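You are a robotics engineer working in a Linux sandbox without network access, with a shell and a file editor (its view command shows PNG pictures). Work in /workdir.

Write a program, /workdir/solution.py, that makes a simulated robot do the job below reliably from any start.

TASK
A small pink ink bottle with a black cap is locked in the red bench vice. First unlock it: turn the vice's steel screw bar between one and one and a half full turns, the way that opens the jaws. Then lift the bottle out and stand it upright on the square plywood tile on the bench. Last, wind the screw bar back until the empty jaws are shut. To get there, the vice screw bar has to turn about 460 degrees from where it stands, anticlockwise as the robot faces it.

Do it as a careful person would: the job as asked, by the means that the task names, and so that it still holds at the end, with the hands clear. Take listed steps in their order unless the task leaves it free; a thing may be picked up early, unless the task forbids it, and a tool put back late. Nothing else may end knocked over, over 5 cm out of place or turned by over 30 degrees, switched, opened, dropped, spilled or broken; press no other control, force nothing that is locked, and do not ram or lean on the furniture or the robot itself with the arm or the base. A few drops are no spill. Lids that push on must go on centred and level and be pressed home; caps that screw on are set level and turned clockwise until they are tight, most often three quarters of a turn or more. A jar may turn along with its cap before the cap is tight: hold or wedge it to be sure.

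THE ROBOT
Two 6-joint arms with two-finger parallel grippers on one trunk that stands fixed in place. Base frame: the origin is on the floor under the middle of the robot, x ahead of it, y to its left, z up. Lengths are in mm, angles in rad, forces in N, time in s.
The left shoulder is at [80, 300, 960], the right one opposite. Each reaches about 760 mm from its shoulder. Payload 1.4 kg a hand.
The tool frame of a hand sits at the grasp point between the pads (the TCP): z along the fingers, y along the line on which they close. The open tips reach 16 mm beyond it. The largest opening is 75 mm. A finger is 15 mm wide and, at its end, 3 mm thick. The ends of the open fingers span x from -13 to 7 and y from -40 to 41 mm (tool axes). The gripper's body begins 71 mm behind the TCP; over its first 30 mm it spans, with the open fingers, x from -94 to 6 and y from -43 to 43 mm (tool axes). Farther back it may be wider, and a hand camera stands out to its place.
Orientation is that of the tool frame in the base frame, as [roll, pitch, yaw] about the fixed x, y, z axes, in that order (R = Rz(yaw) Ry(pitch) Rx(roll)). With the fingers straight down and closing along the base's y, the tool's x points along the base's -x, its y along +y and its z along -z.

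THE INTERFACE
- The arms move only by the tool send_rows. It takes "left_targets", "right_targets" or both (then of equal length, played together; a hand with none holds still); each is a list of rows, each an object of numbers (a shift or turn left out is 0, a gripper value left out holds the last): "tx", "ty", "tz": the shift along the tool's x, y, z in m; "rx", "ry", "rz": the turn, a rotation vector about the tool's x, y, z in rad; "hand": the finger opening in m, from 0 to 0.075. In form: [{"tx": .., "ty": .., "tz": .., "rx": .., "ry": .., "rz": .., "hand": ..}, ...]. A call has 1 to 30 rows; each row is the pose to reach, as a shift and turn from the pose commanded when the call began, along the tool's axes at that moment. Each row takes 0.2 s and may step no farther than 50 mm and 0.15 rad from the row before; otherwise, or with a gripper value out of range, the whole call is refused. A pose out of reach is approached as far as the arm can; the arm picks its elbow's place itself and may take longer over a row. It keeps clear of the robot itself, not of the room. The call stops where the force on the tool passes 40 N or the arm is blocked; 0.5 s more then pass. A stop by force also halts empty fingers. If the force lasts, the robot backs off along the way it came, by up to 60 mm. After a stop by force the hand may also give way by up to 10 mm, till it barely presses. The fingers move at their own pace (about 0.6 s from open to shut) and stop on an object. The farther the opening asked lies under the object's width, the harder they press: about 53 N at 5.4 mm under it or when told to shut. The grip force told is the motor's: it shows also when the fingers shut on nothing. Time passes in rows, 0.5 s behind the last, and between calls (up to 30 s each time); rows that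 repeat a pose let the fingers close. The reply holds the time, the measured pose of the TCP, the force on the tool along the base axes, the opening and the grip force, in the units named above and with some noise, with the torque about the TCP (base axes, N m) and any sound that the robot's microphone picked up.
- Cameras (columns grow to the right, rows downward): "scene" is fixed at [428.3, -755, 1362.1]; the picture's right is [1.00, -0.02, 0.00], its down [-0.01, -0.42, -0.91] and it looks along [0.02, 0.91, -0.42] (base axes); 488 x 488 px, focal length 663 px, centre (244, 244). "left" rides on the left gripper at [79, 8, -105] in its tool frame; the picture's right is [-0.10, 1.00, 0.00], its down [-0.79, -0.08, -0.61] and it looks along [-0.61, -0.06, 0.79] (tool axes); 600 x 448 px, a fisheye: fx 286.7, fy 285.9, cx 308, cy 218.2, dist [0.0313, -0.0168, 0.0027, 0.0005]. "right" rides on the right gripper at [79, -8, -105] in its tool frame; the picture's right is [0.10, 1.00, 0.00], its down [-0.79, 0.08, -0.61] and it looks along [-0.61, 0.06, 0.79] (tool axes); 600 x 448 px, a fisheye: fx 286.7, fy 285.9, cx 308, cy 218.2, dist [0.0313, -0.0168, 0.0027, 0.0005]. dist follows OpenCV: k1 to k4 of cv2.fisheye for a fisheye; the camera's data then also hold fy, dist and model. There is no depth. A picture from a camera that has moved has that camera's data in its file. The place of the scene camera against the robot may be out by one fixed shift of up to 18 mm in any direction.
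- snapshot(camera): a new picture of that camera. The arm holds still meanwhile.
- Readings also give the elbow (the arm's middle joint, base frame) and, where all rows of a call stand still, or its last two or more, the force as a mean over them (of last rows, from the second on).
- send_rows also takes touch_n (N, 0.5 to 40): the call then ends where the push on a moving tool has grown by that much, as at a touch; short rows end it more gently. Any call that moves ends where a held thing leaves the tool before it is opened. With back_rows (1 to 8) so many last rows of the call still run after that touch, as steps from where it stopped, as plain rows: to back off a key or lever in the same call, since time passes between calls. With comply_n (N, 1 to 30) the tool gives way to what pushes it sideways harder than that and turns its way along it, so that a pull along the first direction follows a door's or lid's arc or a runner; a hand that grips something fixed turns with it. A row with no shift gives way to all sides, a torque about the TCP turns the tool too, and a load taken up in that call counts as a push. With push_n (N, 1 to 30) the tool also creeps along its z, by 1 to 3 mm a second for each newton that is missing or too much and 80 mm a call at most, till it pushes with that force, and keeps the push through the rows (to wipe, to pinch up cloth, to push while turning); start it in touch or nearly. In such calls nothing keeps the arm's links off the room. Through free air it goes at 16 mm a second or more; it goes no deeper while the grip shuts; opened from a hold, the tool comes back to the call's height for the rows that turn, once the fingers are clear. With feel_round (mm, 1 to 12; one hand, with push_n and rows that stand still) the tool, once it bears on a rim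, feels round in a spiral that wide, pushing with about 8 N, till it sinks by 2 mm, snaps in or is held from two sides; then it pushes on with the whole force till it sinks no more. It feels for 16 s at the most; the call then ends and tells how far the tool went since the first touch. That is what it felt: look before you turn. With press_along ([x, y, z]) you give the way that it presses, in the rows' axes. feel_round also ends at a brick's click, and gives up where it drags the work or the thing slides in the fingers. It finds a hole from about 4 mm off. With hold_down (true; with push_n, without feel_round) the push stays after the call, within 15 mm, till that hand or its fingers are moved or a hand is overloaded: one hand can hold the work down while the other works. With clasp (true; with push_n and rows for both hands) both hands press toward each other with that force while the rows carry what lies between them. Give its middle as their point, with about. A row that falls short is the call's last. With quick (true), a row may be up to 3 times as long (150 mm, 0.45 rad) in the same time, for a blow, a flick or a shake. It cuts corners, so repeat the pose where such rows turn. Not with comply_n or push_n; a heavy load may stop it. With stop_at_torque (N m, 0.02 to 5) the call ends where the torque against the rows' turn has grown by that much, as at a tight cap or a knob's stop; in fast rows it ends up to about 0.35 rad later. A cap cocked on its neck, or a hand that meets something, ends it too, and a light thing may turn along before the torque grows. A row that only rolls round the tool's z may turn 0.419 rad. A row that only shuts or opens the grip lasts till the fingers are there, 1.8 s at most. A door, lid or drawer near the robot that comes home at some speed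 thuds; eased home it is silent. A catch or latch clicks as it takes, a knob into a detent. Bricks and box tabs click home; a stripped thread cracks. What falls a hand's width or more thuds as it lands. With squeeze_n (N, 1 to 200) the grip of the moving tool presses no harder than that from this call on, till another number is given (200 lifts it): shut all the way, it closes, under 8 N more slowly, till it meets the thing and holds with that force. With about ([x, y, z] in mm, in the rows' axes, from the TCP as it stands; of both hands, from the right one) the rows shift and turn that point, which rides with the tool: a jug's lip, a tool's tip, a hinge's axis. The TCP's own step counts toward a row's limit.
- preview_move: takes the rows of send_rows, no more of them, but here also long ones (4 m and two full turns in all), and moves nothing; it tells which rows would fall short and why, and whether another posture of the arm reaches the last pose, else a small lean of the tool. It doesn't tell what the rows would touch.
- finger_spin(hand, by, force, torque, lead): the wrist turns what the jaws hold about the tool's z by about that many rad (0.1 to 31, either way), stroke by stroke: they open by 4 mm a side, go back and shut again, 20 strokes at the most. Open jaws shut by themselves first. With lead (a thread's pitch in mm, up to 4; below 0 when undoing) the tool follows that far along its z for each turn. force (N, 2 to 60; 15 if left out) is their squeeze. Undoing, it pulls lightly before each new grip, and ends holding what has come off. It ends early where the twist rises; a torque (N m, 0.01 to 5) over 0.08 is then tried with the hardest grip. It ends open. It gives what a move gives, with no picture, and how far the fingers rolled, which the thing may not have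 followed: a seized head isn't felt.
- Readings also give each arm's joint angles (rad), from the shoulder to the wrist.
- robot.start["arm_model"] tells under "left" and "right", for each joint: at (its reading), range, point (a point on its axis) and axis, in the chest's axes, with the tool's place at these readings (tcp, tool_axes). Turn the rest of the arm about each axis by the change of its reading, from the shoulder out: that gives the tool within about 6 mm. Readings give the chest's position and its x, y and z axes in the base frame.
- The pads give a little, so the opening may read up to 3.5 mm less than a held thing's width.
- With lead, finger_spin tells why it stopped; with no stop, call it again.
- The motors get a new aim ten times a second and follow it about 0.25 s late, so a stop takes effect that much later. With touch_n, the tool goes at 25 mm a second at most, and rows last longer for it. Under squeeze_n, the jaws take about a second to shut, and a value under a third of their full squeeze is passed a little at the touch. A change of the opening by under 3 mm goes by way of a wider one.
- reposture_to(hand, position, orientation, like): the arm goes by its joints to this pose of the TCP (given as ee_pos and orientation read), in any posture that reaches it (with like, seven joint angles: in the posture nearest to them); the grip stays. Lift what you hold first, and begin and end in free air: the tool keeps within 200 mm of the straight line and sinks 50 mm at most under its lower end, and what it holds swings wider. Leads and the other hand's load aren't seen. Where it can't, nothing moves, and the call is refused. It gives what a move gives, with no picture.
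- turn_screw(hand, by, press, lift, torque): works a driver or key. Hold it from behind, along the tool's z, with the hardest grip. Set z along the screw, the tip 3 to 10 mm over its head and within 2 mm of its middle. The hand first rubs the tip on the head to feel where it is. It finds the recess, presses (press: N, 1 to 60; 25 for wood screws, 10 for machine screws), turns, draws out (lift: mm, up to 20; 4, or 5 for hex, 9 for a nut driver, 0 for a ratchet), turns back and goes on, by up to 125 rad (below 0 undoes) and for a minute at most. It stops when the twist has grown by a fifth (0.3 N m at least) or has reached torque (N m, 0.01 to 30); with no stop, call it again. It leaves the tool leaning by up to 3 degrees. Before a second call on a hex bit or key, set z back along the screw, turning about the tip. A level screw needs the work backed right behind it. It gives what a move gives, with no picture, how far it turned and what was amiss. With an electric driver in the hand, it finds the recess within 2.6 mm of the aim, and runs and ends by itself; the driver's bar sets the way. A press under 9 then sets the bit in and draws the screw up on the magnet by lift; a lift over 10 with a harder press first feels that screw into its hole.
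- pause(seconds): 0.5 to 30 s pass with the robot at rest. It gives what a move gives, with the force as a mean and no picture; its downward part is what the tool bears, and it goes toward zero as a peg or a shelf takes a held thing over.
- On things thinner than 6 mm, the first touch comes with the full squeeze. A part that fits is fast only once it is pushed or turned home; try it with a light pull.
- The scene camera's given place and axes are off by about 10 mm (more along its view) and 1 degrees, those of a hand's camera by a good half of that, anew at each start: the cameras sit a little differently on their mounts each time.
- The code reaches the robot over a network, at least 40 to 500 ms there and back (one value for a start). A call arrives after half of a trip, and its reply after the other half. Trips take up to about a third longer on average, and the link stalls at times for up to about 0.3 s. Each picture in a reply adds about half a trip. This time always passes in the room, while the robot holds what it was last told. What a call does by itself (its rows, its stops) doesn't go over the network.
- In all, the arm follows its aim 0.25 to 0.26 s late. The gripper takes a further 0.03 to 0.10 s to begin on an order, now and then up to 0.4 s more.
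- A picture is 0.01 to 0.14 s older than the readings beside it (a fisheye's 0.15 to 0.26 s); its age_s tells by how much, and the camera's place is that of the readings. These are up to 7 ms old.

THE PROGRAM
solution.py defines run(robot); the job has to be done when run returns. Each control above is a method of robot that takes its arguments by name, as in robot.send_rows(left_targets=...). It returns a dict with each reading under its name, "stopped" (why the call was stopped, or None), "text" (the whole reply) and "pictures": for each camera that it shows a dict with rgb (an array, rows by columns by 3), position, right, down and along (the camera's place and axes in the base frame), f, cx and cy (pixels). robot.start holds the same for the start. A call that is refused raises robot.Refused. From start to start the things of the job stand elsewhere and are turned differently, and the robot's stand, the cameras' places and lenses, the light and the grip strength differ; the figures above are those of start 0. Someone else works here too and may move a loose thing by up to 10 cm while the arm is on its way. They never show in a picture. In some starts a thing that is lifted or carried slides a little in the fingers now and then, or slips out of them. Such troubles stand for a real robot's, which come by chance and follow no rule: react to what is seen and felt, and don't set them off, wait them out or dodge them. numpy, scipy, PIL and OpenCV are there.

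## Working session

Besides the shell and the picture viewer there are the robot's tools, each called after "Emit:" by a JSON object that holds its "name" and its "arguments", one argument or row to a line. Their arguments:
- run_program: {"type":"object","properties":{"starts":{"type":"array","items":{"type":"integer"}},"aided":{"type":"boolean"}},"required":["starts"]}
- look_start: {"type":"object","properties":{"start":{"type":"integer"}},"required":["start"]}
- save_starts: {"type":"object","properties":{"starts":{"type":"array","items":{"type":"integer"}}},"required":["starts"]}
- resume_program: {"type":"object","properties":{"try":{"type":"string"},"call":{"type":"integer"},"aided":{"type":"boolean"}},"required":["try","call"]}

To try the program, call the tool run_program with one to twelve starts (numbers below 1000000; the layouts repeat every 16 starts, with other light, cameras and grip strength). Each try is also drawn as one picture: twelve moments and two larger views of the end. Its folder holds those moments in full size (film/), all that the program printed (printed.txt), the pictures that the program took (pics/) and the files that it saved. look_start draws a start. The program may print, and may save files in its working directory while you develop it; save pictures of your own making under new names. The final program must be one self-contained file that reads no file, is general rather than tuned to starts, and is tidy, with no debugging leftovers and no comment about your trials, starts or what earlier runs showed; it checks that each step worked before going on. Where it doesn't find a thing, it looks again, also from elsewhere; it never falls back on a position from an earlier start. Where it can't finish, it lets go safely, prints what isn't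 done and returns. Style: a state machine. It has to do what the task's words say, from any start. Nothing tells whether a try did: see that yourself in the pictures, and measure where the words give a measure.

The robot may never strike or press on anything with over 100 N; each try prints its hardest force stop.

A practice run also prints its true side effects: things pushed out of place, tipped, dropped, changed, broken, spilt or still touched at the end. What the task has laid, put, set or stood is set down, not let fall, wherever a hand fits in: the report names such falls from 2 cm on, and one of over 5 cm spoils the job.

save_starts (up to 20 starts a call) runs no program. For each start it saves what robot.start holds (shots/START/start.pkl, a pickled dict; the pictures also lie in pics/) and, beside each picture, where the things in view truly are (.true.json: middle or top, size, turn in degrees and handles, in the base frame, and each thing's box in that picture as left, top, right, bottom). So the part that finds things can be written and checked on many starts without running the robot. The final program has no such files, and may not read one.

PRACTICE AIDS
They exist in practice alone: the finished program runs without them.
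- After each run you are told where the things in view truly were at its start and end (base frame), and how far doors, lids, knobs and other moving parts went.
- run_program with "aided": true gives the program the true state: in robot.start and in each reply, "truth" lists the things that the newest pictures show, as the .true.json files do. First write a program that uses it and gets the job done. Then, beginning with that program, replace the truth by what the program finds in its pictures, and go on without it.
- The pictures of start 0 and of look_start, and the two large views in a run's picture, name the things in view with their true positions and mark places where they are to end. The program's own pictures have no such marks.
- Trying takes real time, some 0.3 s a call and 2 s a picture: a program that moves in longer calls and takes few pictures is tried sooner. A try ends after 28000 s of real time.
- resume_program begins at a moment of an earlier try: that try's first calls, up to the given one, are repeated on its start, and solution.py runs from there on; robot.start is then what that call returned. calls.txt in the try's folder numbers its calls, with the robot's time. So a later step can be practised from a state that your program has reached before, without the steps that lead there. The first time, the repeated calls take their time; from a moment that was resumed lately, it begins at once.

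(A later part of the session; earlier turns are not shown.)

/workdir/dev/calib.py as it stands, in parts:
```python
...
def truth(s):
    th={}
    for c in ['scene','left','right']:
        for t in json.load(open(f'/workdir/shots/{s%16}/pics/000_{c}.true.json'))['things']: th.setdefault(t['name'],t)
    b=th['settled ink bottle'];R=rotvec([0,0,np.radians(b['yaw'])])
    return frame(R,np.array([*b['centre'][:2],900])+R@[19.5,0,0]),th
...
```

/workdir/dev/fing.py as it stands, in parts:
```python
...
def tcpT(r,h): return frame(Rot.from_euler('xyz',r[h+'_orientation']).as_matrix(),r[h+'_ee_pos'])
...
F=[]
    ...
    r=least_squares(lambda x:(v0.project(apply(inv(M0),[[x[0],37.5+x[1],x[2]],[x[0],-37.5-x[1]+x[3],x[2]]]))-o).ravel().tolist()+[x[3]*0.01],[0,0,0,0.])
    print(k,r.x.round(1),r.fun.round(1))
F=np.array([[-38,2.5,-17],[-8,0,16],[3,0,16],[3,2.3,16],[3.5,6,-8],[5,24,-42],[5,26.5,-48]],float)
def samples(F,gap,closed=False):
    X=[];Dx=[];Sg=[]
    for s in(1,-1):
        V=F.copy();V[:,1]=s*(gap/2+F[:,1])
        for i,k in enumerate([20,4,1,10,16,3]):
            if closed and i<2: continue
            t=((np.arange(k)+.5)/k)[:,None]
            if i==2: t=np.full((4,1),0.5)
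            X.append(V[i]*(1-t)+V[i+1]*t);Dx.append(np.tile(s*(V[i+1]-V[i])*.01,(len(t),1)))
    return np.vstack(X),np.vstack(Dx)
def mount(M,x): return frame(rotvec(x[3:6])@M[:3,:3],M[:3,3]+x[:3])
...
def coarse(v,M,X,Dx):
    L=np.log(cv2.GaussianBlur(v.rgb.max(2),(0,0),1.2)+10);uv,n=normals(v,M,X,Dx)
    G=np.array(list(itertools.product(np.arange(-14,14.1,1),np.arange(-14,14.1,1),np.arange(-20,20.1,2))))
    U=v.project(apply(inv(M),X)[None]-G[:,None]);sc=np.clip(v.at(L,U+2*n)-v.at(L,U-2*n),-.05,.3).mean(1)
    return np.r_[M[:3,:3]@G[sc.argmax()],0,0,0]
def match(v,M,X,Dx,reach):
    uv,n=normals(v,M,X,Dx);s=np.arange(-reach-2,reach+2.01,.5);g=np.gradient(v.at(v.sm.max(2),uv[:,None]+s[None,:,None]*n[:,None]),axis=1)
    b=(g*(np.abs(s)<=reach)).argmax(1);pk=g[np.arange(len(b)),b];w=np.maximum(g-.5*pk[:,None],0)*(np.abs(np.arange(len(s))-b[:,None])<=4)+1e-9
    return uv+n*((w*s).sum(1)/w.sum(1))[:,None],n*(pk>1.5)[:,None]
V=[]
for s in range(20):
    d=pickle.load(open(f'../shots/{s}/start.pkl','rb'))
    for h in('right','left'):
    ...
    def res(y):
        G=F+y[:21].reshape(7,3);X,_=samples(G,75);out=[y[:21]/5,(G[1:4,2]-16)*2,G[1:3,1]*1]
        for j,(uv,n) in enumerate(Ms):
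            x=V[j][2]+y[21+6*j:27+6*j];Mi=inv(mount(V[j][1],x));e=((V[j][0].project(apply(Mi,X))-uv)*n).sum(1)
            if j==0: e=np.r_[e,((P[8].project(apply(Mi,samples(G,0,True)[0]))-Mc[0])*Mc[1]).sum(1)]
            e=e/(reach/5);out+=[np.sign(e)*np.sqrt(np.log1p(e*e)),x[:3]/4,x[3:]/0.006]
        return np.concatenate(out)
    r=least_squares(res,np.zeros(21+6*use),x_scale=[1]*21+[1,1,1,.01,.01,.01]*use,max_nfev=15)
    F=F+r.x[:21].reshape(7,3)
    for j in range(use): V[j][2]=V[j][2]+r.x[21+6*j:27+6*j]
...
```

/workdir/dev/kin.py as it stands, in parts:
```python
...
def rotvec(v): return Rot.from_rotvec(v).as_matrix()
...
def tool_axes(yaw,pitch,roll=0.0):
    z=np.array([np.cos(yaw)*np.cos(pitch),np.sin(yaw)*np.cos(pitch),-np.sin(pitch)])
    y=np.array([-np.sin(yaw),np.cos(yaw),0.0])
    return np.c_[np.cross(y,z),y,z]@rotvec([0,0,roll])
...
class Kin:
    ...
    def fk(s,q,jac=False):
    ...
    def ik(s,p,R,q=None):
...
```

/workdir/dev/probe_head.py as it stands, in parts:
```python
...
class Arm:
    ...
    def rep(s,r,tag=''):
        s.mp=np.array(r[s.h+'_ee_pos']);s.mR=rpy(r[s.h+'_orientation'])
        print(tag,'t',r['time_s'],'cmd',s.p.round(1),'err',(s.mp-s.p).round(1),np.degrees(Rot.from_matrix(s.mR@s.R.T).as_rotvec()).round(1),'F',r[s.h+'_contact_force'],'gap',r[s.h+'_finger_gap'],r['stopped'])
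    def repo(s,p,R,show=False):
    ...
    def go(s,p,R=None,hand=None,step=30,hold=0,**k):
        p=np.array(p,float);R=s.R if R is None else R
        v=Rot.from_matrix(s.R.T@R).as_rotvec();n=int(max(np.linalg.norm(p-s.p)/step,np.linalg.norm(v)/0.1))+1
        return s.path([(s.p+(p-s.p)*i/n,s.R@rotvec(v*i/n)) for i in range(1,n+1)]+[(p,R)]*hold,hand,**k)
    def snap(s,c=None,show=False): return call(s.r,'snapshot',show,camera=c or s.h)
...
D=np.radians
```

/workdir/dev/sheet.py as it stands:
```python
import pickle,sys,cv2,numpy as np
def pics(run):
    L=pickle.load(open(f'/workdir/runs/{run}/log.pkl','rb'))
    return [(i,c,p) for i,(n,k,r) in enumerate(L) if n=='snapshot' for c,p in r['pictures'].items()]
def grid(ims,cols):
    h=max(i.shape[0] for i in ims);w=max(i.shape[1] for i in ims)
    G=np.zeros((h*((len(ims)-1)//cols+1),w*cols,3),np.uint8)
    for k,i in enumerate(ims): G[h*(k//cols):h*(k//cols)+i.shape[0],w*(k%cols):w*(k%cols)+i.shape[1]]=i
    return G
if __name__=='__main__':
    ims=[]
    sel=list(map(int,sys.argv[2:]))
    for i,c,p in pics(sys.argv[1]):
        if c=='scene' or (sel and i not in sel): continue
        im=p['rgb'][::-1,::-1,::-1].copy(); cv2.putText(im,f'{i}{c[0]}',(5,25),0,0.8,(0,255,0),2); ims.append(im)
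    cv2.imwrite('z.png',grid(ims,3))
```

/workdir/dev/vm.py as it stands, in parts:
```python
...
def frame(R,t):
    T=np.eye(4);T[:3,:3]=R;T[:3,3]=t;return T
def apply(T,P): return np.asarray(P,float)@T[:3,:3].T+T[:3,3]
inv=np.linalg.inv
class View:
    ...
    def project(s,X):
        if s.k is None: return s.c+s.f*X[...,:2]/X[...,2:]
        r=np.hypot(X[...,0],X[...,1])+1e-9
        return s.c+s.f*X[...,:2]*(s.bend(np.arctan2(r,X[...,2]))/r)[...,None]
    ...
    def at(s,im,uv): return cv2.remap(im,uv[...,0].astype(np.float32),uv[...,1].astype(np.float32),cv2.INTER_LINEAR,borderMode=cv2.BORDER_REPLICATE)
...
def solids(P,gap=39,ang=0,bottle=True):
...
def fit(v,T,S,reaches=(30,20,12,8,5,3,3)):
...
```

```bash
cd /workdir/dev; python3 - <<'E'
s=open('fing.py').read()
s=s.replace("""F=np.array([[-38,2.5,-17],[-8,0,16],[3,0,16],[3,2.3,16],[3.5,6,-8],[5,24,-42],[5,26.5,-48]],float)""",
"""F=np.array([[[-31,0.5,-20],[-5,0,12],[5,0,14],[6,2,14],[7,6.3,-13],[7,19,-44]]]*2,float)""")
s=s.replace("""    for s in(1,-1):
        V=F.copy();V[:,1]=s*(gap/2+F[:,1])
        for i,k in enumerate([20,4,1,10,16,3]):""","""    for s,f in zip((1,-1),F):
        V=f.copy();V[:,1]=s*(gap/2+f[:,1])
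        for i,k in enumerate([20,4,1,10,16]):""")
s=s.replace("G=F+y[:21].reshape(7,3)","G=F+y[:36].reshape(2,6,3)").replace("out=[y[:21]/5,(G[1:4,2]-16)*2,G[1:3,1]*1]","out=[y[:36]/10,(G[0]-G[1])[:5].ravel()/0.7,(G[0]-G[1])[5]/10]")
s=s.replace("21+6*j:27+6*j","36+6*j:42+6*j").replace("21+6*use","36+6*use").replace("[1]*21","[1]*36").replace("r.x[:21].reshape(7,3)","r.x[:36].reshape(2,6,3)").replace("(40,2)]","(40,2),(40,2),(40,2)]").replace("    print(k,r.x.round(1),r.fun.round(1))","")
s=s.replace("x[:3]/4,","V[j][1][:3,:3].T@x[:3]/[3.3,3.3,6.5],")
open('fing.py','w').write(s)
E
time python3 fing.py
```

```text
mounts [([79.0, -7.0, -105.0], 287), ([79.0, 7.0, -105.0], 287), ([79.0, -9.0, -105.0], 287), ([79.0, 8.0, -105.0], 287), ([80.0, -8.0, -105.0], 287), ([79.0, 8.0, -105.0], 287), ([79.0, -6.0, -105.0], 287), ([80.0, 7.0, -105.0], 287)]
[[[-26.7, -0.3, -17.1], [-2.9, -1.1, 10.0], [8.5, -0.7, 11.4], [8.9, 1.6, 9.7], [9.0, 6.2, -15.8], [9.5, 40.7, -99.8]], [[-26.7, -0.3, -17.1], [-2.5, -1.2, 10.0], [8.6, -0.7, 11.5], [8.9, 1.8, 9.7], [8.9, 6.2, -15.6], [9.7, 41.4, -102.1]]]
cam axes mean [ 0.2  -0.09 -0.05 -0.   -0.   -0.02] sd [3.37 3.33 6.43 0.33 0.26 0.32] max [ 9.3  6.9 12.   0.8  0.6  1.2]
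[ 3.063e+00  2.190e-01  4.724e+00 -4.000e-03 -6.000e-03  1.000e-03] [ 5.674e+00  1.572e+00 -1.320e+00 -2.000e-03  2.000e-03  6.000e-03]
[0.83, 0.58, 0.58, 0.79, 0.74, 0.69, 0.78, 0.74, 0.57, 0.81, 0.81, 0.79, 0.75, 0.76, 0.61, 0.81, 0.61, 0.77, 0.68, 0.57, 0.56, 0.68, 0.69, 0.74, 0.41, 0.62, 0.68, 0.64, 0.59, 0.68, 0.57, 0.81, 0.6, 0.7, 0.66, 0.8, 0.75, 0.72, 0.72, 0.71]
real	0m53.575s
user	1m8.001s
sys	0m1.214s
```

```bash
cd /workdir; cat > dev/p2.py <<'E'
def main(robot):
    th={t['name']:t for t in robot.start['truth']}
    b=np.array(th['settled ink bottle']['centre']);yaw=D(th['settled ink bottle']['yaw']);Rv=rotvec([0,0,yaw]);tile=np.array(th['plywood tile']['centre'])
    hub=np.array([*b[:2],946])+Rv@[-93,0,0]
    rng=np.random.default_rng(1)
    Arm.rep=lambda s,r,tag='': [print(s.h,k,v) for k,v in r.items() if 'reach' in k or (k=='stopped' and v)]
    A={h:Arm(robot,h) for h in('left','right')}
    def ok(a,p,R):
        az=np.arctan2(p[1]-a.k.pt[0][1],p[0]-60)
        q,e=a.k.ik(p,R,np.array([az*a.k.ax[0][2],.5,1.6,0,1.57,0]));return e<1 and q[2]>.5 and (q-a.k.rng[:,0]).min()>.08 and (a.k.rng[:,1]-q).min()>.08
    def home(a,az):
        a.go(a.k.pt[0]*[1,1,0]+[320*np.cos(az),320*np.sin(az),1130],tool_axes(az,D(60)),hand=75)
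    for h,a in A.items():
        az=np.arctan2(a.p[1]-a.k.pt[0][1],a.p[0]-60);home(a,az);home(a,D(25 if h=='left' else -25))
    A['left'].snap('scene')
    for h,a in A.items():
        o=a.k.pt[0]*[1,1,0];azv=np.arctan2(*(b-o)[1::-1]);azt=np.arctan2(*(tile-o)[1::-1])
        home(a,azt);a.snap()
        home(a,azv);a.snap();a.go(a.p,hand=15,hold=5);a.snap();a.go(a.p,hand=75,hold=5)
        n=0
        for it in range(400):
            y=azv+rng.uniform(-.5,.5);p=D(rng.uniform(30,65));d=rng.uniform(60,330)
            P=np.array([b[0]-d*np.cos(y),b[1]-d*np.sin(y),rng.uniform(1100,1180)]);R=tool_axes(y+rng.uniform(-.2,.2),p,rng.uniform(-.4,.4))
            c=P+R@[79,0,-105]
            if np.arctan2(c[2]-950,np.linalg.norm((b-c)[:2])-50)>p+.05 or not ok(a,P,R): continue
            a.go(P,R,hold=1);a.snap();n+=1
            if n==9: break
        home(a,azv)
        if abs(azv-yaw)<.5:
            for roll,pitch,dy in((0,15,0),(90,25,10),(-90,25,-10)):
                R=tool_axes(yaw-D(dy),D(pitch),D(roll));c=hub+Rv@[-50,0,0]
                if not ok(a,c+[0,0,-60],R): R=tool_axes(yaw-D(dy),D(pitch+8),D(roll))
                a.go(c+Rv@[-20,0,130],R)
                for t in (90,180,270,360):
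                    a.go(c+Rv@[0,60*np.cos(D(t)),60*np.sin(D(t))],R,hand=0,hold=1);a.snap()
                a.go(c+Rv@[-20,0,130],R)
            home(a,azv)
        home(a,azt)
        dt=np.linalg.norm((tile-o)[:2])
        for back,z,p in((200,1130,50),(120,1100,45),(100,1090,30),(60,1050,40),(0,1020,30),(80,1030,15)):
            P=o+[(dt-back)*np.cos(azt),(dt-back)*np.sin(azt),z];R=tool_axes(azt,D(p))
            near=min(np.linalg.norm((P+R@[0,0,-k]-b)[:2]) for k in(0,60,120))
            if ok(a,P,R) and (near>170 or z>=1100): a.go(P,R,hold=1);a.snap()
        a.go([*a.p[:2],max(a.p[2],1060)])
        home(a,azt);home(a,D(25 if h=='left' else -25))
E
cat dev/kin.py dev/probe_head.py dev/p2.py > solution.py
```

```text
(no output)
```

Emit:
{"name": "run_program", "arguments": {
  "starts": [0,17,5,8,4,3],
  "aided": true
}}

```text
start 0: the program ran to its end; ended at 153 s after 112 calls; force stops 0; side effects: none; picture: runs/004_start0/film.png
truly, at the start (base frame, mm): vice screw bar middle [462.0, -300.0, 946.0], turned to 2340.0 degrees (shut 0.0, open 200.0); settled ink bottle middle [553.0, -300.0, 1010.0], turned 0.0 degrees; plywood tile middle [609.0, 163.0, 904.0], turned 88.0 degrees; vice jaw middle [537.0, -300.0, 970.0], slid to 39.0 (shut 0.0, open 80.0); new ball bearing middle [716.0, 259.0, 906.0], turned -90.0 degrees
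truly, at the end (base frame, mm): vice screw bar middle [462.0, -300.0, 946.0], turned to 2340.0 degrees (shut 0.0, open 200.0); settled ink bottle middle [553.0, -300.0, 1010.0], turned 0.0 degrees; plywood tile middle [609.0, 163.0, 904.0], turned 88.0 degrees; vice jaw middle [537.0, -300.0, 970.0], slid to 39.0 (shut 0.0, open 80.0)
truly, parts that move: vice screw bar turns from 0 (shut) to 200 (open) degrees: 2340 at the start, 2340 to 2340 on the way, 2340 at the end; vice jaw slides from 0 (shut) to 80 (open) mm: 39 at the start, 39 to 39 on the way, 39 at the end; filament printer door turns from 0 (shut) to 110 (open) degrees: 0 at the start, 0 to 0 on the way, 0 at the end
right right hand out of reach, approached as far as the arm can row 6 (row 6: joint 6 at its end (1 is at the shoulder); short by 2.0 mm and 0.14 rad)
right right hand out of reach, approached as far as the arm can row 1 (row 1: joint 6 at its end (1 is at the shoulder); short by 4.0 mm and 0.087 rad)
right right hand out of reach, approached as far as the arm can row 3 (row 3: the arm is stretched; short by 16.0 mm and 0.052 rad)
right right hand out of reach, approached as far as the arm can row 8 (row 8: joint 6 at its end (1 is at the shoulder); short by 20.0 mm and 0.07 rad)

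start 17: the program ran to its end; ended at 117 s after 108 calls; force stops 0; side effects: none; picture: runs/004_start17/film.png
truly, at the start (base frame, mm): vice screw bar middle [574.0, 8.0, 946.0], turned to 2340.0 degrees (shut 0.0, open 200.0); settled ink bottle middle [638.0, 73.0, 1010.0], turned 45.0 degrees; plywood tile middle [619.0, 448.0, 904.0], turned -180.0 degrees; new ball bearing middle [531.0, 573.0, 906.0], turned -45.0 degrees; vice jaw middle [627.0, 61.0, 970.0], slid to 39.0 (shut 0.0, open 80.0)
truly, at the end (base frame, mm): vice screw bar middle [574.0, 8.0, 946.0], turned to 2340.0 degrees (shut 0.0, open 200.0); settled ink bottle middle [638.0, 73.0, 1010.0], turned 45.0 degrees; plywood tile middle [619.0, 448.0, 904.0], turned -180.0 degrees; vice jaw middle [627.0, 61.0, 970.0], slid to 39.0 (shut 0.0, open 80.0); new ball bearing middle [531.0, 573.0, 906.0], turned -45.0 degrees
truly, parts that move: vice screw bar turns from 0 (shut) to 200 (open) degrees: 2340 at the start, 2340 to 2340 on the way, 2340 at the end; vice jaw slides from 0 (shut) to 80 (open) mm: 39 at the start, 39 to 39 on the way, 39 at the end
right right hand out of reach, approached as far as the arm can row 7 (row 7: joint 6 at its end (1 is at the shoulder); short by 3.0 mm and 0.07 rad)
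right right hand out of reach, approached as far as the arm can row 1 (row 1: joint 6 at its end (1 is at the shoulder); short by 27.0 mm and 0.017 rad)
right right hand out of reach, approached as far as the arm can row 4 (row 4: joint 6 at its end (1 is at the shoulder); short by 30.0 mm and 0.017 rad)
right right hand out of reach, approached as far as the arm can row 1 (row 1: joint 6 at its end (1 is at the shoulder); short by 9.0 mm and 0.087 rad)
right right hand out of reach, approached as far as the arm can row 4 (row 4: joint 6 at its end (1 is at the shoulder); short by 19.0 mm and 0.07 rad)

start 5: the program ran to its end; ended at 121 s after 98 calls; force stops 0; side effects: none; picture: runs/004_start5/film.png
truly, at the start (base frame, mm): vice screw bar middle [612.0, -200.0, 946.0], turned to 2340.0 degrees (shut 0.0, open 200.0); settled ink bottle middle [703.0, -200.0, 1010.0], turned 0.0 degrees; plywood tile middle [821.0, 152.0, 904.0], turned 177.0 degrees; vice jaw middle [687.0, -200.0, 970.0], slid to 39.0 (shut 0.0, open 80.0)
truly, at the end (base frame, mm): vice screw bar middle [612.0, -200.0, 946.0], turned to 2340.0 degrees (shut 0.0, open 200.0); settled ink bottle middle [703.0, -200.0, 1010.0], turned 0.0 degrees; plywood tile middle [821.0, 152.0, 904.0], turned 177.0 degrees; vice jaw middle [687.0, -200.0, 970.0], slid to 39.0 (shut 0.0, open 80.0)
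truly, parts that move: vice screw bar turns from 0 (shut) to 200 (open) degrees: 2340 at the start, 2340 to 2340 on the way, 2340 at the end; vice jaw slides from 0 (shut) to 80 (open) mm: 39 at the start, 39 to 39 on the way, 39 at the end
right right hand out of reach, approached as far as the arm can row 4 (row 4: joint 6 at its end (1 is at the shoulder); short by 2.0 mm and 0.122 rad)
right right hand out of reach, approached as far as the arm can row 1 (row 1: joint 6 at its end (1 is at the shoulder); short by 9.0 mm and 0.087 rad)
right right hand out of reach, approached as far as the arm can row 4 (row 4: joint 6 at its end (1 is at the shoulder); short by 10.0 mm and 0.035 rad)

start 8: the program ran to its end; ended at 148 s after 100 calls; force stops 0; side effects: none; picture: runs/004_start8/film.png
truly, at the start (base frame, mm): vice screw bar middle [512.0, -300.0, 946.0], turned to 2340.0 degrees (shut 0.0, open 200.0); settled ink bottle middle [603.0, -300.0, 1010.0], turned 0.0 degrees; plywood tile middle [781.0, 16.0, 904.0], turned 91.0 degrees; vice jaw middle [587.0, -300.0, 970.0], slid to 39.0 (shut 0.0, open 80.0)
truly, at the end (base frame, mm): vice screw bar middle [512.0, -300.0, 946.0], turned to 2340.0 degrees (shut 0.0, open 200.0); settled ink bottle middle [603.0, -300.0, 1010.0], turned 0.0 degrees; plywood tile middle [781.0, 16.0, 904.0], turned 91.0 degrees; vice jaw middle [587.0, -300.0, 970.0], slid to 39.0 (shut 0.0, open 80.0)
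truly, parts that move: vice screw bar turns from 0 (shut) to 200 (open) degrees: 2340 at the start, 2340 to 2340 on the way, 2340 at the end; vice jaw slides from 0 (shut) to 80 (open) mm: 39 at the start, 39 to 39 on the way, 39 at the end; filament printer door turns from 0 (shut) to 110 (open) degrees: 0 at the start, 0 to 0 on the way, 0 at the end; filament printer unload button slides from 0 (shut) to 4 (open) mm: -0 at the start, -0 to -0 on the way, -0 at the end; filament printer start button slides from 0 (shut) to 4 (open) mm: -0 at the start, -0 to -0 on the way, -0 at the end; filament printer mode dial turns from 0 (shut) to 240 (open) degrees: 0 at the start, 0 to 0 on the way, 0 at the end
right right hand out of reach, approached as far as the arm can row 5 (row 5: joint 6 at its end (1 is at the shoulder); short by 1.0 mm and 0.052 rad)
right right hand out of reach, approached as far as the arm can row 1 (row 1: joint 6 at its end (1 is at the shoulder); short by 4.0 mm and 0.087 rad)
right right hand out of reach, approached as far as the arm can row 5 (row 5: joint 6 at its end (1 is at the shoulder); short by 29.0 mm and 0.105 rad)

start 4: the program ran to its end; ended at 118 s after 110 calls; force stops 0; side effects: none; picture: runs/004_start4/film.png
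truly, at the start (base frame, mm): vice screw bar middle [574.0, 79.0, 946.0], turned to 2340.0 degrees (shut 0.0, open 200.0); settled ink bottle middle [638.0, 143.0, 1010.0], turned 45.0 degrees; plywood tile middle [491.0, 364.0, 904.0], turned 143.0 degrees; new ball bearing middle [408.0, 521.0, 906.0], turned -45.0 degrees; vice jaw middle [627.0, 132.0, 970.0], slid to 39.0 (shut 0.0, open 80.0); damp filament spool middle [704.0, -577.0, 932.0], turned -135.0 degrees
truly, at the end (base frame, mm): vice screw bar middle [574.0, 79.0, 946.0], turned to 2340.0 degrees (shut 0.0, open 200.0); settled ink bottle middle [638.0, 143.0, 1010.0], turned 45.0 degrees; plywood tile middle [491.0, 364.0, 904.0], turned 143.0 degrees; new ball bearing middle [408.0, 521.0, 906.0], turned -45.0 degrees; vice jaw middle [627.0, 132.0, 970.0], slid to 39.0 (shut 0.0, open 80.0)
truly, parts that move: vice screw bar turns from 0 (shut) to 200 (open) degrees: 2340 at the start, 2340 to 2340 on the way, 2340 at the end; vice jaw slides from 0 (shut) to 80 (open) mm: 39 at the start, 39 to 39 on the way, 39 at the end
right right hand out of reach, approached as far as the arm can row 6 (row 6: joint 6 at its end (1 is at the shoulder); short by 1.0 mm and 0.052 rad)
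right right hand out of reach, approached as far as the arm can row 3 (row 3: joint 6 at its end (1 is at the shoulder); short by 23.0 mm and 0.0 rad)
right right hand out of reach, approached as far as the arm can row 1 (row 1: joint 6 at its end (1 is at the shoulder); short by 25.0 mm and 0.0 rad)
right right hand out of reach, approached as far as the arm can row 3 (row 3: joint 6 at its end (1 is at the shoulder); short by 11.0 mm and 0.017 rad)
right right hand out of reach, approached as far as the arm can row 1 (row 1: joint 6 at its end (1 is at the shoulder); short by 11.0 mm and 0.087 rad)
right right hand out of reach, approached as far as the arm can row 6 (row 6: the arm is stretched; short by 16.0 mm and 0.035 rad)
right right hand out of reach, approached as far as the arm can row 8 (row 8: joint 6 at its end (1 is at the shoulder); short by 29.0 mm and 0.105 rad)

start 3: the program ran to its end; ended at 132 s after 112 calls; force stops 0; side effects: none; picture: runs/004_start3/film.png
truly, at the start (base frame, mm): vice screw bar middle [512.0, -300.0, 946.0], turned to 2340.0 degrees (shut 0.0, open 200.0); settled ink bottle middle [603.0, -300.0, 1010.0], turned 0.0 degrees; plywood tile middle [657.0, 8.0, 904.0], turned -179.0 degrees; damp filament spool middle [140.0, -856.0, 932.0], turned -180.0 degrees; new filament spool middle [440.0, -826.0, 932.0], turned -180.0 degrees; new ball bearing middle [766.0, 202.0, 906.0], turned -90.0 degrees
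truly, at the end (base frame, mm): vice screw bar middle [512.0, -300.0, 946.0], turned to 2340.0 degrees (shut 0.0, open 200.0); settled ink bottle middle [603.0, -300.0, 1010.0], turned 0.0 degrees; plywood tile middle [657.0, 8.0, 904.0], turned -179.0 degrees; vice jaw middle [587.0, -300.0, 970.0], slid to 39.0 (shut 0.0, open 80.0)
truly, parts that move: vice screw bar turns from 0 (shut) to 200 (open) degrees: 2340 at the start, 2340 to 2340 on the way, 2340 at the end; vice jaw slides from 0 (shut) to 80 (open) mm: 39 at the start, 39 to 39 on the way, 39 at the end
right right hand out of reach, approached as far as the arm can row 5 (row 5: joint 6 at its end (1 is at the shoulder); short by 1.0 mm and 0.052 rad)
right right hand out of reach, approached as far as the arm can row 1 (row 1: joint 6 at its end (1 is at the shoulder); short by 4.0 mm and 0.087 rad)
right right hand out of reach, approached as far as the arm can row 5 (row 5: joint 6 at its end (1 is at the shoulder); short by 7.0 mm and 0.017 rad)
```

```bash
cd /workdir/dev; cat > data.py <<'E'
import pickle,numpy as np
def shots(run):
    L=pickle.load(open(f'/workdir/runs/{run}/log.pkl','rb'));last=L[0][2];out=[]
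    for i,(n,k,r) in enumerate(L):
        if 'left_ee_pos' in r: last=r
        if n=='snapshot':
            for c,p in r['pictures'].items(): out.append((i,c,p,last))
    return L[0][2],out
E
cat > fing2.py <<'E'
src=open('fing.py').read();exec(src[:src.index('V=[]\nfor s in range(20)')])
from data import shots
V=[]
for s in (0,17,5,8,4,3):
    st,S=shots(f'004_start{s}')
    for h in('left','right'):
        mine=[(p,r) for i,c,p,r in S if c==h];M=inv(tcpT(st,h))@View(st['pictures'][h]).T
        print(s,h,[r[h+'_finger_gap'] for p,r in mine[:4]],end=';')
        V.append([[(View(p),r[h+'_finger_gap']) for p,r in mine[:5]],M,None])
for s in range(20):
    if s in(0,17,5,8,4,3): continue
    d=pickle.load(open(f'../shots/{s}/start.pkl','rb'))
    for h in('right','left'):
        v=View(d['pictures'][h]);V.append([[(v,75)],inv(tcpT(d,h))@v.T,None])
F=np.array([[[-29,0.5,-17],[-4,0,12],[7,0,13],[7.5,2.3,12],[7.5,7,-14],[8,19,-42]]]*2,float)
for w in V: w[2]=coarse(w[0][0][0],w[1],*samples(F,75))
for reach in (5,3,2,2):
    Ms=[[match(v,mount(M,x),*samples(F,g,g<50),reach) for v,g in vs] for vs,M,x in V];n=len(V)
    def res(y):
        G=F+y[:36].reshape(2,6,3);out=[y[:36]/10,(G[0]-G[1])[:5].ravel()/0.3,(G[0]-G[1])[5]/3,(G[:,0,2]+17)*30,(G[:,5,2]+42)*30,(G[:,2,2]-G[:,3,2])*10,(G[:,2,0]-G[:,3,0])*10]
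        Xs={}
        for j,(vs,M,x0) in enumerate(V):
            x=x0+y[36+6*j:42+6*j];Mi=inv(mount(M,x))
            for (v,g),(uv,nn) in zip(vs,Ms[j]):
                if g not in Xs: Xs[g]=samples(G,g,g<50)[0]
                e=((v.project(apply(Mi,Xs[g]))-uv)*nn).sum(1)/(reach/5);out.append(np.sign(e)*np.sqrt(np.log1p(e*e))*.5)
            out+=[M[:3,:3].T@x[:3]/[3.3,3.3,6.5],x[3:]/0.006]
        return np.concatenate(out)
    r=least_squares(res,np.zeros(36+6*n),x_scale=[1]*36+[1,1,1,.01,.01,.01]*n,max_nfev=12)
    F=F+r.x[:36].reshape(2,6,3)
    for j in range(n): V[j][2]=V[j][2]+r.x[36+6*j:42+6*j]
print();print(F.round(2).tolist())
A=np.array([np.r_[M[:3,:3].T@x[:3],np.degrees(M[:3,:3].T@x[3:])] for v,M,x in V]);print('cam axes mean',A.mean(0).round(2),'sd',A.std(0).round(2))
E=[]
for vs,M,x in V:
    v,g=vs[0];X,Dx=samples(F,g);uv,n=match(v,mount(M,x),X,Dx,2);e=((v.project(apply(inv(mount(M,x)),X))-uv)*n).sum(1);k=np.abs(n).sum(1)>0;E.append(round(float((k&(np.abs(e)<.6)).mean()),2))
print(E)
pickle.dump([mount(M,x) for v,M,x in V[:12]],open('mounts.pkl','wb'))
E
time python3 fing2.py
```

```text
0 left [75.0, 75.0, 15.1, 74.4];0 right [74.9, 74.9, 15.3, 74.7];17 left [75.1, 75.1, 14.8, 74.2];17 right [75.2, 75.2, 14.8, 75.4];5 left [75.1, 75.1, 15.4, 74.3];5 right [74.9, 74.9, 15.1, 75.0];8 left [74.7, 74.7, 14.9, 74.7];8 right [75.2, 75.2, 15.5, 75.0];4 left [75.1, 75.1, 14.8, 74.9];4 right [75.1, 75.1, 14.7, 74.9];3 left [75.2, 75.2, 15.0, 74.5];3 right [74.6, 74.6, 14.7, 74.7];
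[[[-31.54, 0.92, -17.0], [-5.18, 0.01, 13.01], [6.76, 0.08, 13.55], [6.77, 2.77, 13.55], [7.03, 7.5, -13.58], [7.11, 19.34, -42.0]], [[-31.59, 0.88, -17.0], [-5.21, -0.02, 13.13], [6.79, 0.11, 13.61], [6.8, 2.82, 13.6], [7.0, 7.52, -13.56], [7.11, 19.32, -42.0]]]
cam axes mean [ 0.27 -0.07 -0.19 -0.   -0.01 -0.  ] sd [3.45 3.45 6.36 0.25 0.22 0.26]
[0.97, 0.99, 0.91, 0.94, 0.96, 0.99, 0.9, 0.94, 0.92, 0.98, 0.87, 0.95, 0.63, 0.89, 0.83, 0.81, 0.8, 0.92, 0.66, 0.88, 0.81, 0.66, 0.68, 0.83, 0.86, 0.89, 0.7, 0.72, 0.81, 0.76, 0.73, 0.78, 0.63, 0.94, 0.75, 0.87, 0.85, 0.81, 0.83, 0.83]
real	1m25.096s
user	1m36.207s
sys	0m1.649s
```

```bash
cd /workdir/dev; cat > err1.py <<'E'
from vm import *
from data import shots
from calib import truth
import pickle
def tcpT(r,h): return frame(Rot.from_euler('xyz',r[h+'_orientation']).as_matrix(),r[h+'_ee_pos'])
P=pickle.load(open('P.pkl','rb'));S=solids(P);MM=iter(pickle.load(open('mounts.pkl','rb')));out=[]
for s in (0,17,5,8,4,3):
    st,SS=shots(f'004_start{s}');W=truth(s)[0]
    for h in('left','right'):
        M=next(MM);Mg=inv(tcpT(st,h))@View(st['pictures'][h]).T;C=np.eye(4)
        for i,c,p,r in SS:
            if c!=h: continue
            v=View(p);T0=inv(W)@v.T@C;uv=v.project(apply(inv(T0),[[-30,0,80]]))[0]
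            if not(60<uv[0]<540 and 20<uv[1]<400): continue
            try: T,n,e=fit(v,T0,S)
            except Exception as ex: continue
            if n>130 and e<0.42:
                C=inv(v.T)@W@T;out.append(dict(s=s,h=h,i=i,T=T,W=W,M=M,read=v.T@inv(Mg),q=np.array(r[h+'_joint angles'])[[0,1,3,4,5,6]],n=n,e=e,p=p,st={k:st[k] for k in('arm_model','chest position')}))
pickle.dump(out,open('/tmp/err1.pkl','wb'));print(len(out))
E
time OMP_NUM_THREADS=1 python3 err1.py
cat > err2.py <<'E'
from vm import *
from kin import Kin
import pickle
np.set_printoptions(suppress=True,linewidth=200,precision=1)
O=pickle.load(open('/tmp/err1.pkl','rb'))
for s in (0,17,5,8,4,3):
  for h in('left','right'):
    o=[x for x in O if x['s']==s and x['h']==h];k=Kin(o[0]['st'],h);A=[];B=[]
    for x in o:
        T=x['W']@x['T']@inv(x['M']);e=np.r_[T[:3,3]-x['read'][:3,3],np.degrees(Rot.from_matrix(T[:3,:3]@x['read'][:3,:3].T).as_rotvec())]
        Jm=k.fk(x['q'],True)[2];Jm[:3]*=np.pi/180;A.append(Jm);B.append(e)
    A=np.array(A);B=np.array(B);w=np.array([1,1,1,3,3,3.])
    d=np.linalg.lstsq((A*w[:,None]).reshape(-1,6),(B*w).ravel(),rcond=None)[0];r=B-A@d
    print(s,h,len(o),'mean',B.mean(0),'sd',B.std(0),'dq',d,'res',r.std(0))
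    if (s,h) in((0,'right'),(5,'right')):
        for x,b,rr in zip(o,B,r): print('   ',x['i'],x['n'],x['read'][:3,3].round(),b,rr)
E
python3 err2.py
```

```text
193
0 left 13 mean [-1.6 -0.2  1.8  1.  -1.3  0.7] sd [1.9 1.8 1.4 0.2 0.3 0.3] dq [ 1.  -0.1 -0.3  0.2  2.4 -0. ] res [1.2 1.5 0.9 0.2 0.1 0.1]
0 right 17 mean [  2.5  -1.5 -12.4   0.7   3.9  -1.5] sd [3.6 3.6 4.7 1.3 0.6 0.2] dq [ 0.3  2.8 -1.6  3.1  1.1  1.6] res [1.5 3.3 3.1 0.2 0.2 0.2]
    51 258 [ 379. -297. 1130.] [-1.6  0.1 -7.1  0.1  4.1 -1.6] [-0.1  0.5  3.3  0.3 -0.1  0.1]
    53 216 [ 379. -298. 1131.] [-1.3  0.1 -6.9  0.   4.2 -1.6] [0.2 0.5 3.5 0.2 0.  0.1]
    56 293 [ 231. -267. 1116.] [  2.4  -9.  -10.9  -1.8   2.3  -1.1] [ 3.4 -7.  -7.7  0.1 -0.6  0.5]
    58 263 [ 383. -332. 1156.] [  0.3   1.6 -11.    1.1   4.4  -1.6] [0.1 2.  1.4 0.1 0.  0.1]
    60 285 [ 356. -250. 1117.] [ 2.3 -6.7 -9.6 -1.4  3.1 -1.4] [ 2.4 -6.1 -0.9 -0.2 -0.1  0.1]
    62 244 [ 321. -293. 1144.] [-1.6 -1.8 -6.8 -0.3  4.3 -1.4] [-0.1 -1.   1.4  0.   0.   0.2]
    64 263 [ 383. -338. 1173.] [-0.9  2.  -9.2  1.   4.7 -1.5] [-0.3  2.5  3.5  0.   0.1  0.1]
    66 283 [ 283. -358. 1123.] [-0.3  5.3 -6.7  1.9  4.3 -1.3] [ 2.1  5.2 -0.3  0.  -0.2  0.3]
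    68 253 [ 429. -351. 1100.] [  0.8   2.1 -10.9   1.6   4.6  -2. ] [ 1.7  2.   2.6  0.1 -0.1 -0.4]
    70 246 [ 387. -350. 1098.] [-0.4  1.3 -9.1  1.2  4.5 -1.7] [ 1.5  1.2  1.9  0.1 -0.  -0.1]
    72 298 [ 303. -267. 1126.] [  0.2  -4.5 -12.1  -0.6   3.6  -1.5] [ 0.5 -3.6 -4.1 -0.1 -0.2  0.1]
    76 257 [ 409. -299. 1011.] [  6.2  -2.  -18.9   1.3   4.3  -1.3] [ 4.3 -1.8 -4.3 -0.   0.1 -0.1]
    92 309 [ 407. -240.  941.] [  6.4  -5.8 -17.7  -0.    3.7  -1.6] [ 4.7 -4.4 -2.8 -0.1 -0.  -0.2]
    96 276 [ 450. -330. 1095.] [  7.6  -2.3 -18.1   1.5   3.9  -1.5] [ 2.7  0.5 -2.6 -0.2 -0.1 -0. ]
    98 389 [ 506. -314. 1158.] [  7.3  -4.7 -18.2   1.2   3.8  -1.4] [ 0.5 -2.4  0.2 -0.1 -0.3  0.1]
    100 301 [ 534. -392. 1155.] [  7.9  -1.3 -18.5   2.5   3.5  -1.4] [ 1.3  2.1  1.4  0.2 -0.4  0.1]
    102 148 [ 482. -412. 1093.] [  7.8   0.1 -19.2   3.3   3.5  -2. ] [ 2.7  3.8 -1.7  0.5 -0.4 -0.5]
17 left 12 mean [-4.2  0.7 -1.2 -0.7 -0.1 -0.3] sd [1.  0.9 0.9 0.4 0.5 0.4] dq [-0.4 -1.2  1.6 -0.6 -1.  -0.1] res [0.5 1.5 1.3 0.3 0.3 0.3]
17 right 18 mean [ 0.6 -3.7 -4.8 -2.5  1.6 -1. ] sd [2.9 5.1 6.6 2.  2.3 0.9] dq [ 0.   0.6 -0.6  1.8  1.5  0.1] res [2.2 5.5 7.1 2.1 2.1 1. ]
5 left 12 mean [  4.5   7.6 -11.2   4.6   1.8  -2.6] sd [1.4 1.9 6.1 0.9 0.7 0.4] dq [-0.7  3.7 -5.   5.3 -0.4 -4.3] res [1.9 2.2 2.3 0.4 0.4 0.2]
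5 right 20 mean [-1.8 -0.5 -5.  -1.7  2.9  1.2] sd [5.1 2.9 7.6 0.7 2.9 0.6] dq [ 0.1  0.7 -0.6  2.   0.1 -2. ] res [5.4 2.2 7.2 0.2 2.8 0.6]
    39 277 [ 334. -138. 1130.] [-2.8 -4.3 -2.6 -2.4  1.2  1.4] [ 0.8 -1.1  0.8 -0.4 -0.  -0.4]
    41 284 [ 375. -249. 1130.] [-3.1 -0.6 -0.7 -1.4  2.2  1.7] [ 1.3  1.1  2.7  0.   0.3 -0.1]
    43 166 [ 375. -250. 1131.] [ 1.2 -0.3  1.  -1.7  2.6  1.9] [ 5.7  1.4  4.5 -0.3  0.7  0.2]
    46 305 [ 434. -206. 1164.] [-0.5 -3.6 -2.  -2.   2.2  1.3] [ 3.  -1.7  3.2 -0.   0.5 -0.2]
    48 267 [ 457. -305. 1107.] [-1.3  0.8 -2.7 -1.1  1.7  1.3] [ 1.3  0.6  2.2 -0.2  0.5 -0.1]
    50 273 [ 484. -243. 1119.] [-1.2 -3.1 -7.9 -1.8  2.2  1.2] [ 1.5 -2.2 -0.8  0.1  0.3  0. ]
    52 286 [ 459. -364. 1179.] [-0.1 -0.1 -3.5 -0.2  1.4  1. ] [ 1.8 -0.8  1.7  0.4  0.4 -0.1]
    54 283 [ 531. -265. 1140.] [  0.1  -1.9 -13.2  -1.3   3.5   1.2] [ 3.9 -1.5 -6.9 -0.   2.  -0.3]
    56 268 [ 478. -285. 1172.] [-1.4 -0.5 -2.9 -1.3  2.3  1.6] [2.2 0.1 3.  0.  0.6 0.1]
    58 293 [ 480. -184. 1146.] [-1.3 -2.  -6.5 -2.4  2.2  1.4] [ 1.1 -0.5  0.5 -0.1  0.5  0.2]
    60 280 [ 507. -283. 1127.] [-0.6  0.5 -3.  -1.1  1.7  1.4] [ 2.6  0.5  2.7 -0.   0.4 -0.1]
    62 276 [ 444. -357. 1125.] [-2.5  0.2 -2.6 -0.4  1.7  1.5] [ 1.  -0.4  1.8  0.2  0.3 -0.1]
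    66 262 [ 560. -199. 1012.] [ 0.8 -0.1 -8.2 -2.6  2.4  0.7] [ 1.6  0.6  0.6 -0.1  0.4  0.1]
    68 302 [ 560. -260.  951.] [ 0.6  0.5 -8.6 -1.9  2.7  0.6] [1.5 1.1 0.6 0.2 0.6 0. ]
    70 143 [ 558. -200.  885.] [-23.6  -8.5  22.   -2.6  15.2   3. ] [-22.2  -7.7  31.5  -0.1  13.2   2.5]
    76 202 [ 560. -200. 1013.] [ -0.5   2.7 -12.   -2.7   2.1   0.8] [ 0.9  1.8 -1.7 -0.4 -0.2 -0. ]
    78 142 [ 561. -261.  954.] [ -0.1   3.2 -10.5  -2.    2.9   0.4] [ 1.2  2.2  0.1 -0.   0.5 -0.5]
    82 302 [ 559. -143.  939.] [ -0.2  -0.6 -11.3  -2.5   2.3   0.7] [ 1.8 -1.2 -0.7  0.1  0.1 -0.2]
    86 265 [ 604. -225. 1104.] [  0.5   4.  -11.5  -2.2   2.4   1. ] [ 1.6  2.4 -1.  -0.2  0.1  0. ]
    92 140 [ 641. -303. 1109.] [  0.5   4.3 -12.8  -1.2   2.6   0.5] [ 1.6  2.6 -1.9  0.5  0.3 -0.4]
8 left 12 mean [ 0.5  4.3 -3.6  3.  -1.2 -0.8] sd [2.1 2.6 2.6 0.4 0.5 0.6] dq [ 0.5  0.8 -1.1  1.8  1.9 -2.5] res [2.5 1.7 1.9 0.3 0.2 0.2]
8 right 20 mean [-8.5  0.4 14.4  3.7 -4.  -3.7] sd [2.5 4.  4.1 1.1 0.8 1.1] dq [-0.1 -4.   3.1 -2.8  0.5  5.3] res [1.6 4.2 4.4 0.1 0.2 0.2]
4 left 18 mean [-2.6  1.5 -2.9  1.3  0.5 -0.8] sd [0.9 2.3 1.5 0.4 0.6 0.4] dq [ 0.2 -0.2  0.5  0.5  0.5 -1.4] res [0.7 1.6 1.5 0.2 0.4 0.2]
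4 right 17 mean [-2.3 -3.7 -3.7  1.4  2.9 -1.6] sd [2.8 2.1 2.  0.2 0.6 0.7] dq [-0.7  0.   0.   1.4 -1.   3. ] res [1.3 1.7 1.  0.1 0.2 0.3]
3 left 16 mean [-4.8 -4.7  7.6 -0.3 -1.9  0.4] sd [3.1 1.8 3.4 0.4 0.3 0.3] dq [ 1.3 -0.9  0.4 -1.   1.9  0.3] res [1.9 2.6 4.3 0.4 0.3 0.2]
3 right 18 mean [-3.5 -0.1 -0.7 -2.4  2.   3.5] sd [4.5 2.1 6.5 1.2 2.8 0.9] dq [-0.2 -0.2  0.3  0.6 -1.4 -4.4] res [4.7 2.1 6.2 0.3 2.7 0.7]
real	0m59.801s
user	0m59.165s
sys	0m0.519s
```

```bash
cd /workdir/dev; cat > err3.py <<'E'
from vm import *
from kin import Kin
import pickle
np.set_printoptions(suppress=True,linewidth=220,precision=1)
O=pickle.load(open('/tmp/err1.pkl','rb'))
def feats(k,x,which):
    p,R,Jm=k.fk(x['q'],True);Jd=Jm.copy();Jd[:3]*=np.pi/180;Z=np.zeros((3,3));F={}
    F['q']=(Jd,[1.5,1.5,1.5,3,3,3]);F['tool']=(np.vstack([R,Z]),[8]*3);F['toolr']=(np.vstack([Z,R]),[.4]*3);F['base']=(np.vstack([np.eye(3),Z]),[8]*3)
    c=R@[-40,0,-120];tau=-(Jm[:3].T+np.cross(Jm[3:].T,c))[:,2]/np.array([400,400,400,120,100,30])
    F['sag']=(Jd*tau,[1]*6);F['lash']=(Jd*np.tanh(tau*5),[.3]*6)
    return np.hstack([F[w][0]*F[w][1] for w in which])
for which in(['q','base'],['q','tool'],['q','base','toolr'],['q','base','tool','toolr'],['q','base','tool','toolr','sag'],['q','base','tool','toolr','sag','lash']):
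 allr=[]
 for s in (0,17,5,8,4,3):
  for h in('left','right'):
    o=[x for x in O if x['s']==s and x['h']==h and x['n']>200];k=Kin(o[0]['st'],h);A=[];B=[]
    for x in o:
        T=x['W']@x['T']@inv(x['M']);e=np.r_[T[:3,3]-x['read'][:3,3],np.degrees(Rot.from_matrix(T[:3,:3]@x['read'][:3,:3].T).as_rotvec())]
        A.append(feats(k,x,which));B.append(e)
    A=np.array(A);B=np.array(B);w=np.array([1,1,1,4,4,4.]);n=A.shape[2]
    def sol(m): 
        a=(A[m]*w[:,None]).reshape(-1,n);return np.linalg.solve(a.T@a+np.eye(n),a.T@(B[m]*w).ravel())
    r=np.array([B[i]-A[i]@sol(np.arange(len(o))!=i) for i in range(len(o))]);allr.append(r)
    if which==['q','base','tool','toolr']: print(s,h,sol(np.arange(len(o)))*np.r_[1.5,1.5,1.5,3,3,3,[8]*6,[.4]*3],r.std(0))
 r=np.vstack(allr);print(which,np.round(r.std(0),2).tolist(),np.abs(r).max(0))
E
OMP_NUM_THREADS=1 python3 err3.py
```

```text
['q', 'base'] [1.18, 1.39, 1.94, 0.23, 0.29, 0.24] [ 4.5  3.9 11.9  0.9  1.6  0.8]
['q', 'tool'] [1.45, 1.97, 2.57, 0.24, 0.3, 0.24] [5.1 8.7 9.9 1.  1.6 0.8]
['q', 'base', 'toolr'] [1.17, 1.37, 1.91, 0.22, 0.29, 0.24] [ 4.2  3.8 12.   0.9  1.5  0.8]
0 left [ 0.7  0.6 -0.5 -0.3  2.1 -0.2 -5.   1.2 -0.1 -1.7  0.9 -1.6 -0.1  0.   0. ] [1.  1.5 1.  0.2 0.1 0.1]
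0 right [ 0.3 -0.   0.   4.1  1.1  1.6 16.2 -1.5 -4.6 -1.1  0.9 -3.2 -0.1 -0.   0. ] [0.6 1.  0.8 0.1 0.2 0.2]
17 left [-0.8 -0.1 -0.4  0.4 -1.4 -0.4 -5.4 -0.7 -4.8 -2.7  0.6  0.1 -0.1 -0.3  0. ] [0.7 1.1 1.2 0.3 0.3 0.4]
17 right [ 0.4  0.3 -0.4  2.2  1.8  0.2  5.8  0.9 -2.5 -0.5  2.  -2.7  0.1 -0.  -0. ] [1.8 1.4 1.2 0.2 0.3 0.3]
5 left [ 0.2  2.  -1.7  3.9  0.1 -3.6  4.8  1.7  5.5  1.6  3.3  2.3  0.1  0.1  0.1] [1.4 1.2 2.2 0.3 0.4 0.3]
5 right [ 0.2  1.2 -1.   2.3  0.3 -1.8  0.4  0.9  2.7 -0.2 -1.4  0.2 -0.2  0.1 -0. ] [0.9 1.5 2.7 0.2 0.4 0.2]
8 left [ 0.9  1.2 -0.9  1.3  1.8 -2.2  0.5  3.5  6.1  2.3  0.4  0.7 -0.3 -0.1  0. ] [1.9 1.7 2.  0.2 0.2 0.2]
8 right [  0.1   0.2  -1.1  -2.8   0.7   5.4 -19.4  -1.2  -1.   -1.6  -0.7  -2.2  -0.1  -0.1   0.1] [0.8 1.  1.1 0.1 0.2 0.2]
4 left [ 0.2 -0.4 -0.5  1.6  0.3 -1.4  0.6 -0.2 -7.  -3.1  1.  -0.4 -0.2 -0.   0. ] [0.8 1.6 1.3 0.2 0.4 0.3]
4 right [-0.5  0.4 -0.2  1.4 -0.7  3.   1.  -2.2  0.3 -0.4  2.  -1.6 -0.2 -0.1  0. ] [1.4 1.6 1.  0.2 0.2 0.2]
3 left [ 0.8  0.5  0.6 -2.6  1.   0.  -7.3  1.2  8.4  1.7  1.2 -2.7 -0.6 -0.3 -0. ] [1.5 1.7 4.2 0.4 0.3 0.2]
3 right [-0.7  0.3 -0.4  1.2 -1.4 -4.6  0.7  2.5 -0.8 -1.1  1.5 -2.  -0.1 -0.1 -0.1] [0.7 1.2 0.6 0.1 0.1 0.3]
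['q', 'base', 'tool', 'toolr'] [1.16, 1.39, 1.86, 0.22, 0.28, 0.24] [ 4.7  3.9 11.9  0.9  1.5  0.8]
['q', 'base', 'tool', 'toolr', 'sag'] [1.19, 1.42, 1.94, 0.23, 0.27, 0.23] [ 5.1  4.  13.3  0.8  1.5  0.7]
['q', 'base', 'tool', 'toolr', 'sag', 'lash'] [1.19, 1.42, 1.94, 0.23, 0.27, 0.23] [ 5.1  4.1 13.3  0.8  1.5  0.7]
```

```bash
cd /workdir/dev; cat > t1.py <<'E'
from vm import *
from data import shots
from calib import truth
from sheet import grid
import pickle
def rect(v,c,half=130):
    g=np.arange(-half,half,1.);X=np.stack([c[0]-g[:,None]+0*g,c[1]-g+0*g[:,None],np.full((len(g),len(g)),909.)],-1)
    return v.at(v.rgb,v.project(apply(inv(v.T),X)))[...,::-1].astype(np.uint8).copy()
ims=[]
for s in (0,1,2,3,4,6,7,8,12,13,15,17):
    im=rect(View(pickle.load(open(f'../shots/{s}/start.pkl','rb'))['pictures']['scene']),truth(s)[1]['plywood tile']['centre']);cv2.putText(im,f's{s}',(3,15),0,.5,(0,255,0));ims.append(im)
for s in (0,17,5,8,4,3):
    c=truth(s)[1]['plywood tile']['centre'];L=[]
    for i,h,p,r in shots(f'004_start{s}')[1]:
        if h=='scene': continue
        v=View(p);uv=v.project(apply(inv(v.T),c))
        if 200<uv[0]<400 and 0<uv[1]<300: im=rect(v,c);cv2.putText(im,f'{s}:{i} {(v.T[:3,3]-c).round()}',(3,15),0,.45,(0,255,0));L.append(im)
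    ims+=[L[0],L[len(L)//2],L[-1]]
cv2.imwrite('z.png',grid(ims,6))
E
python3 t1.py
```

```text
(no output)
```

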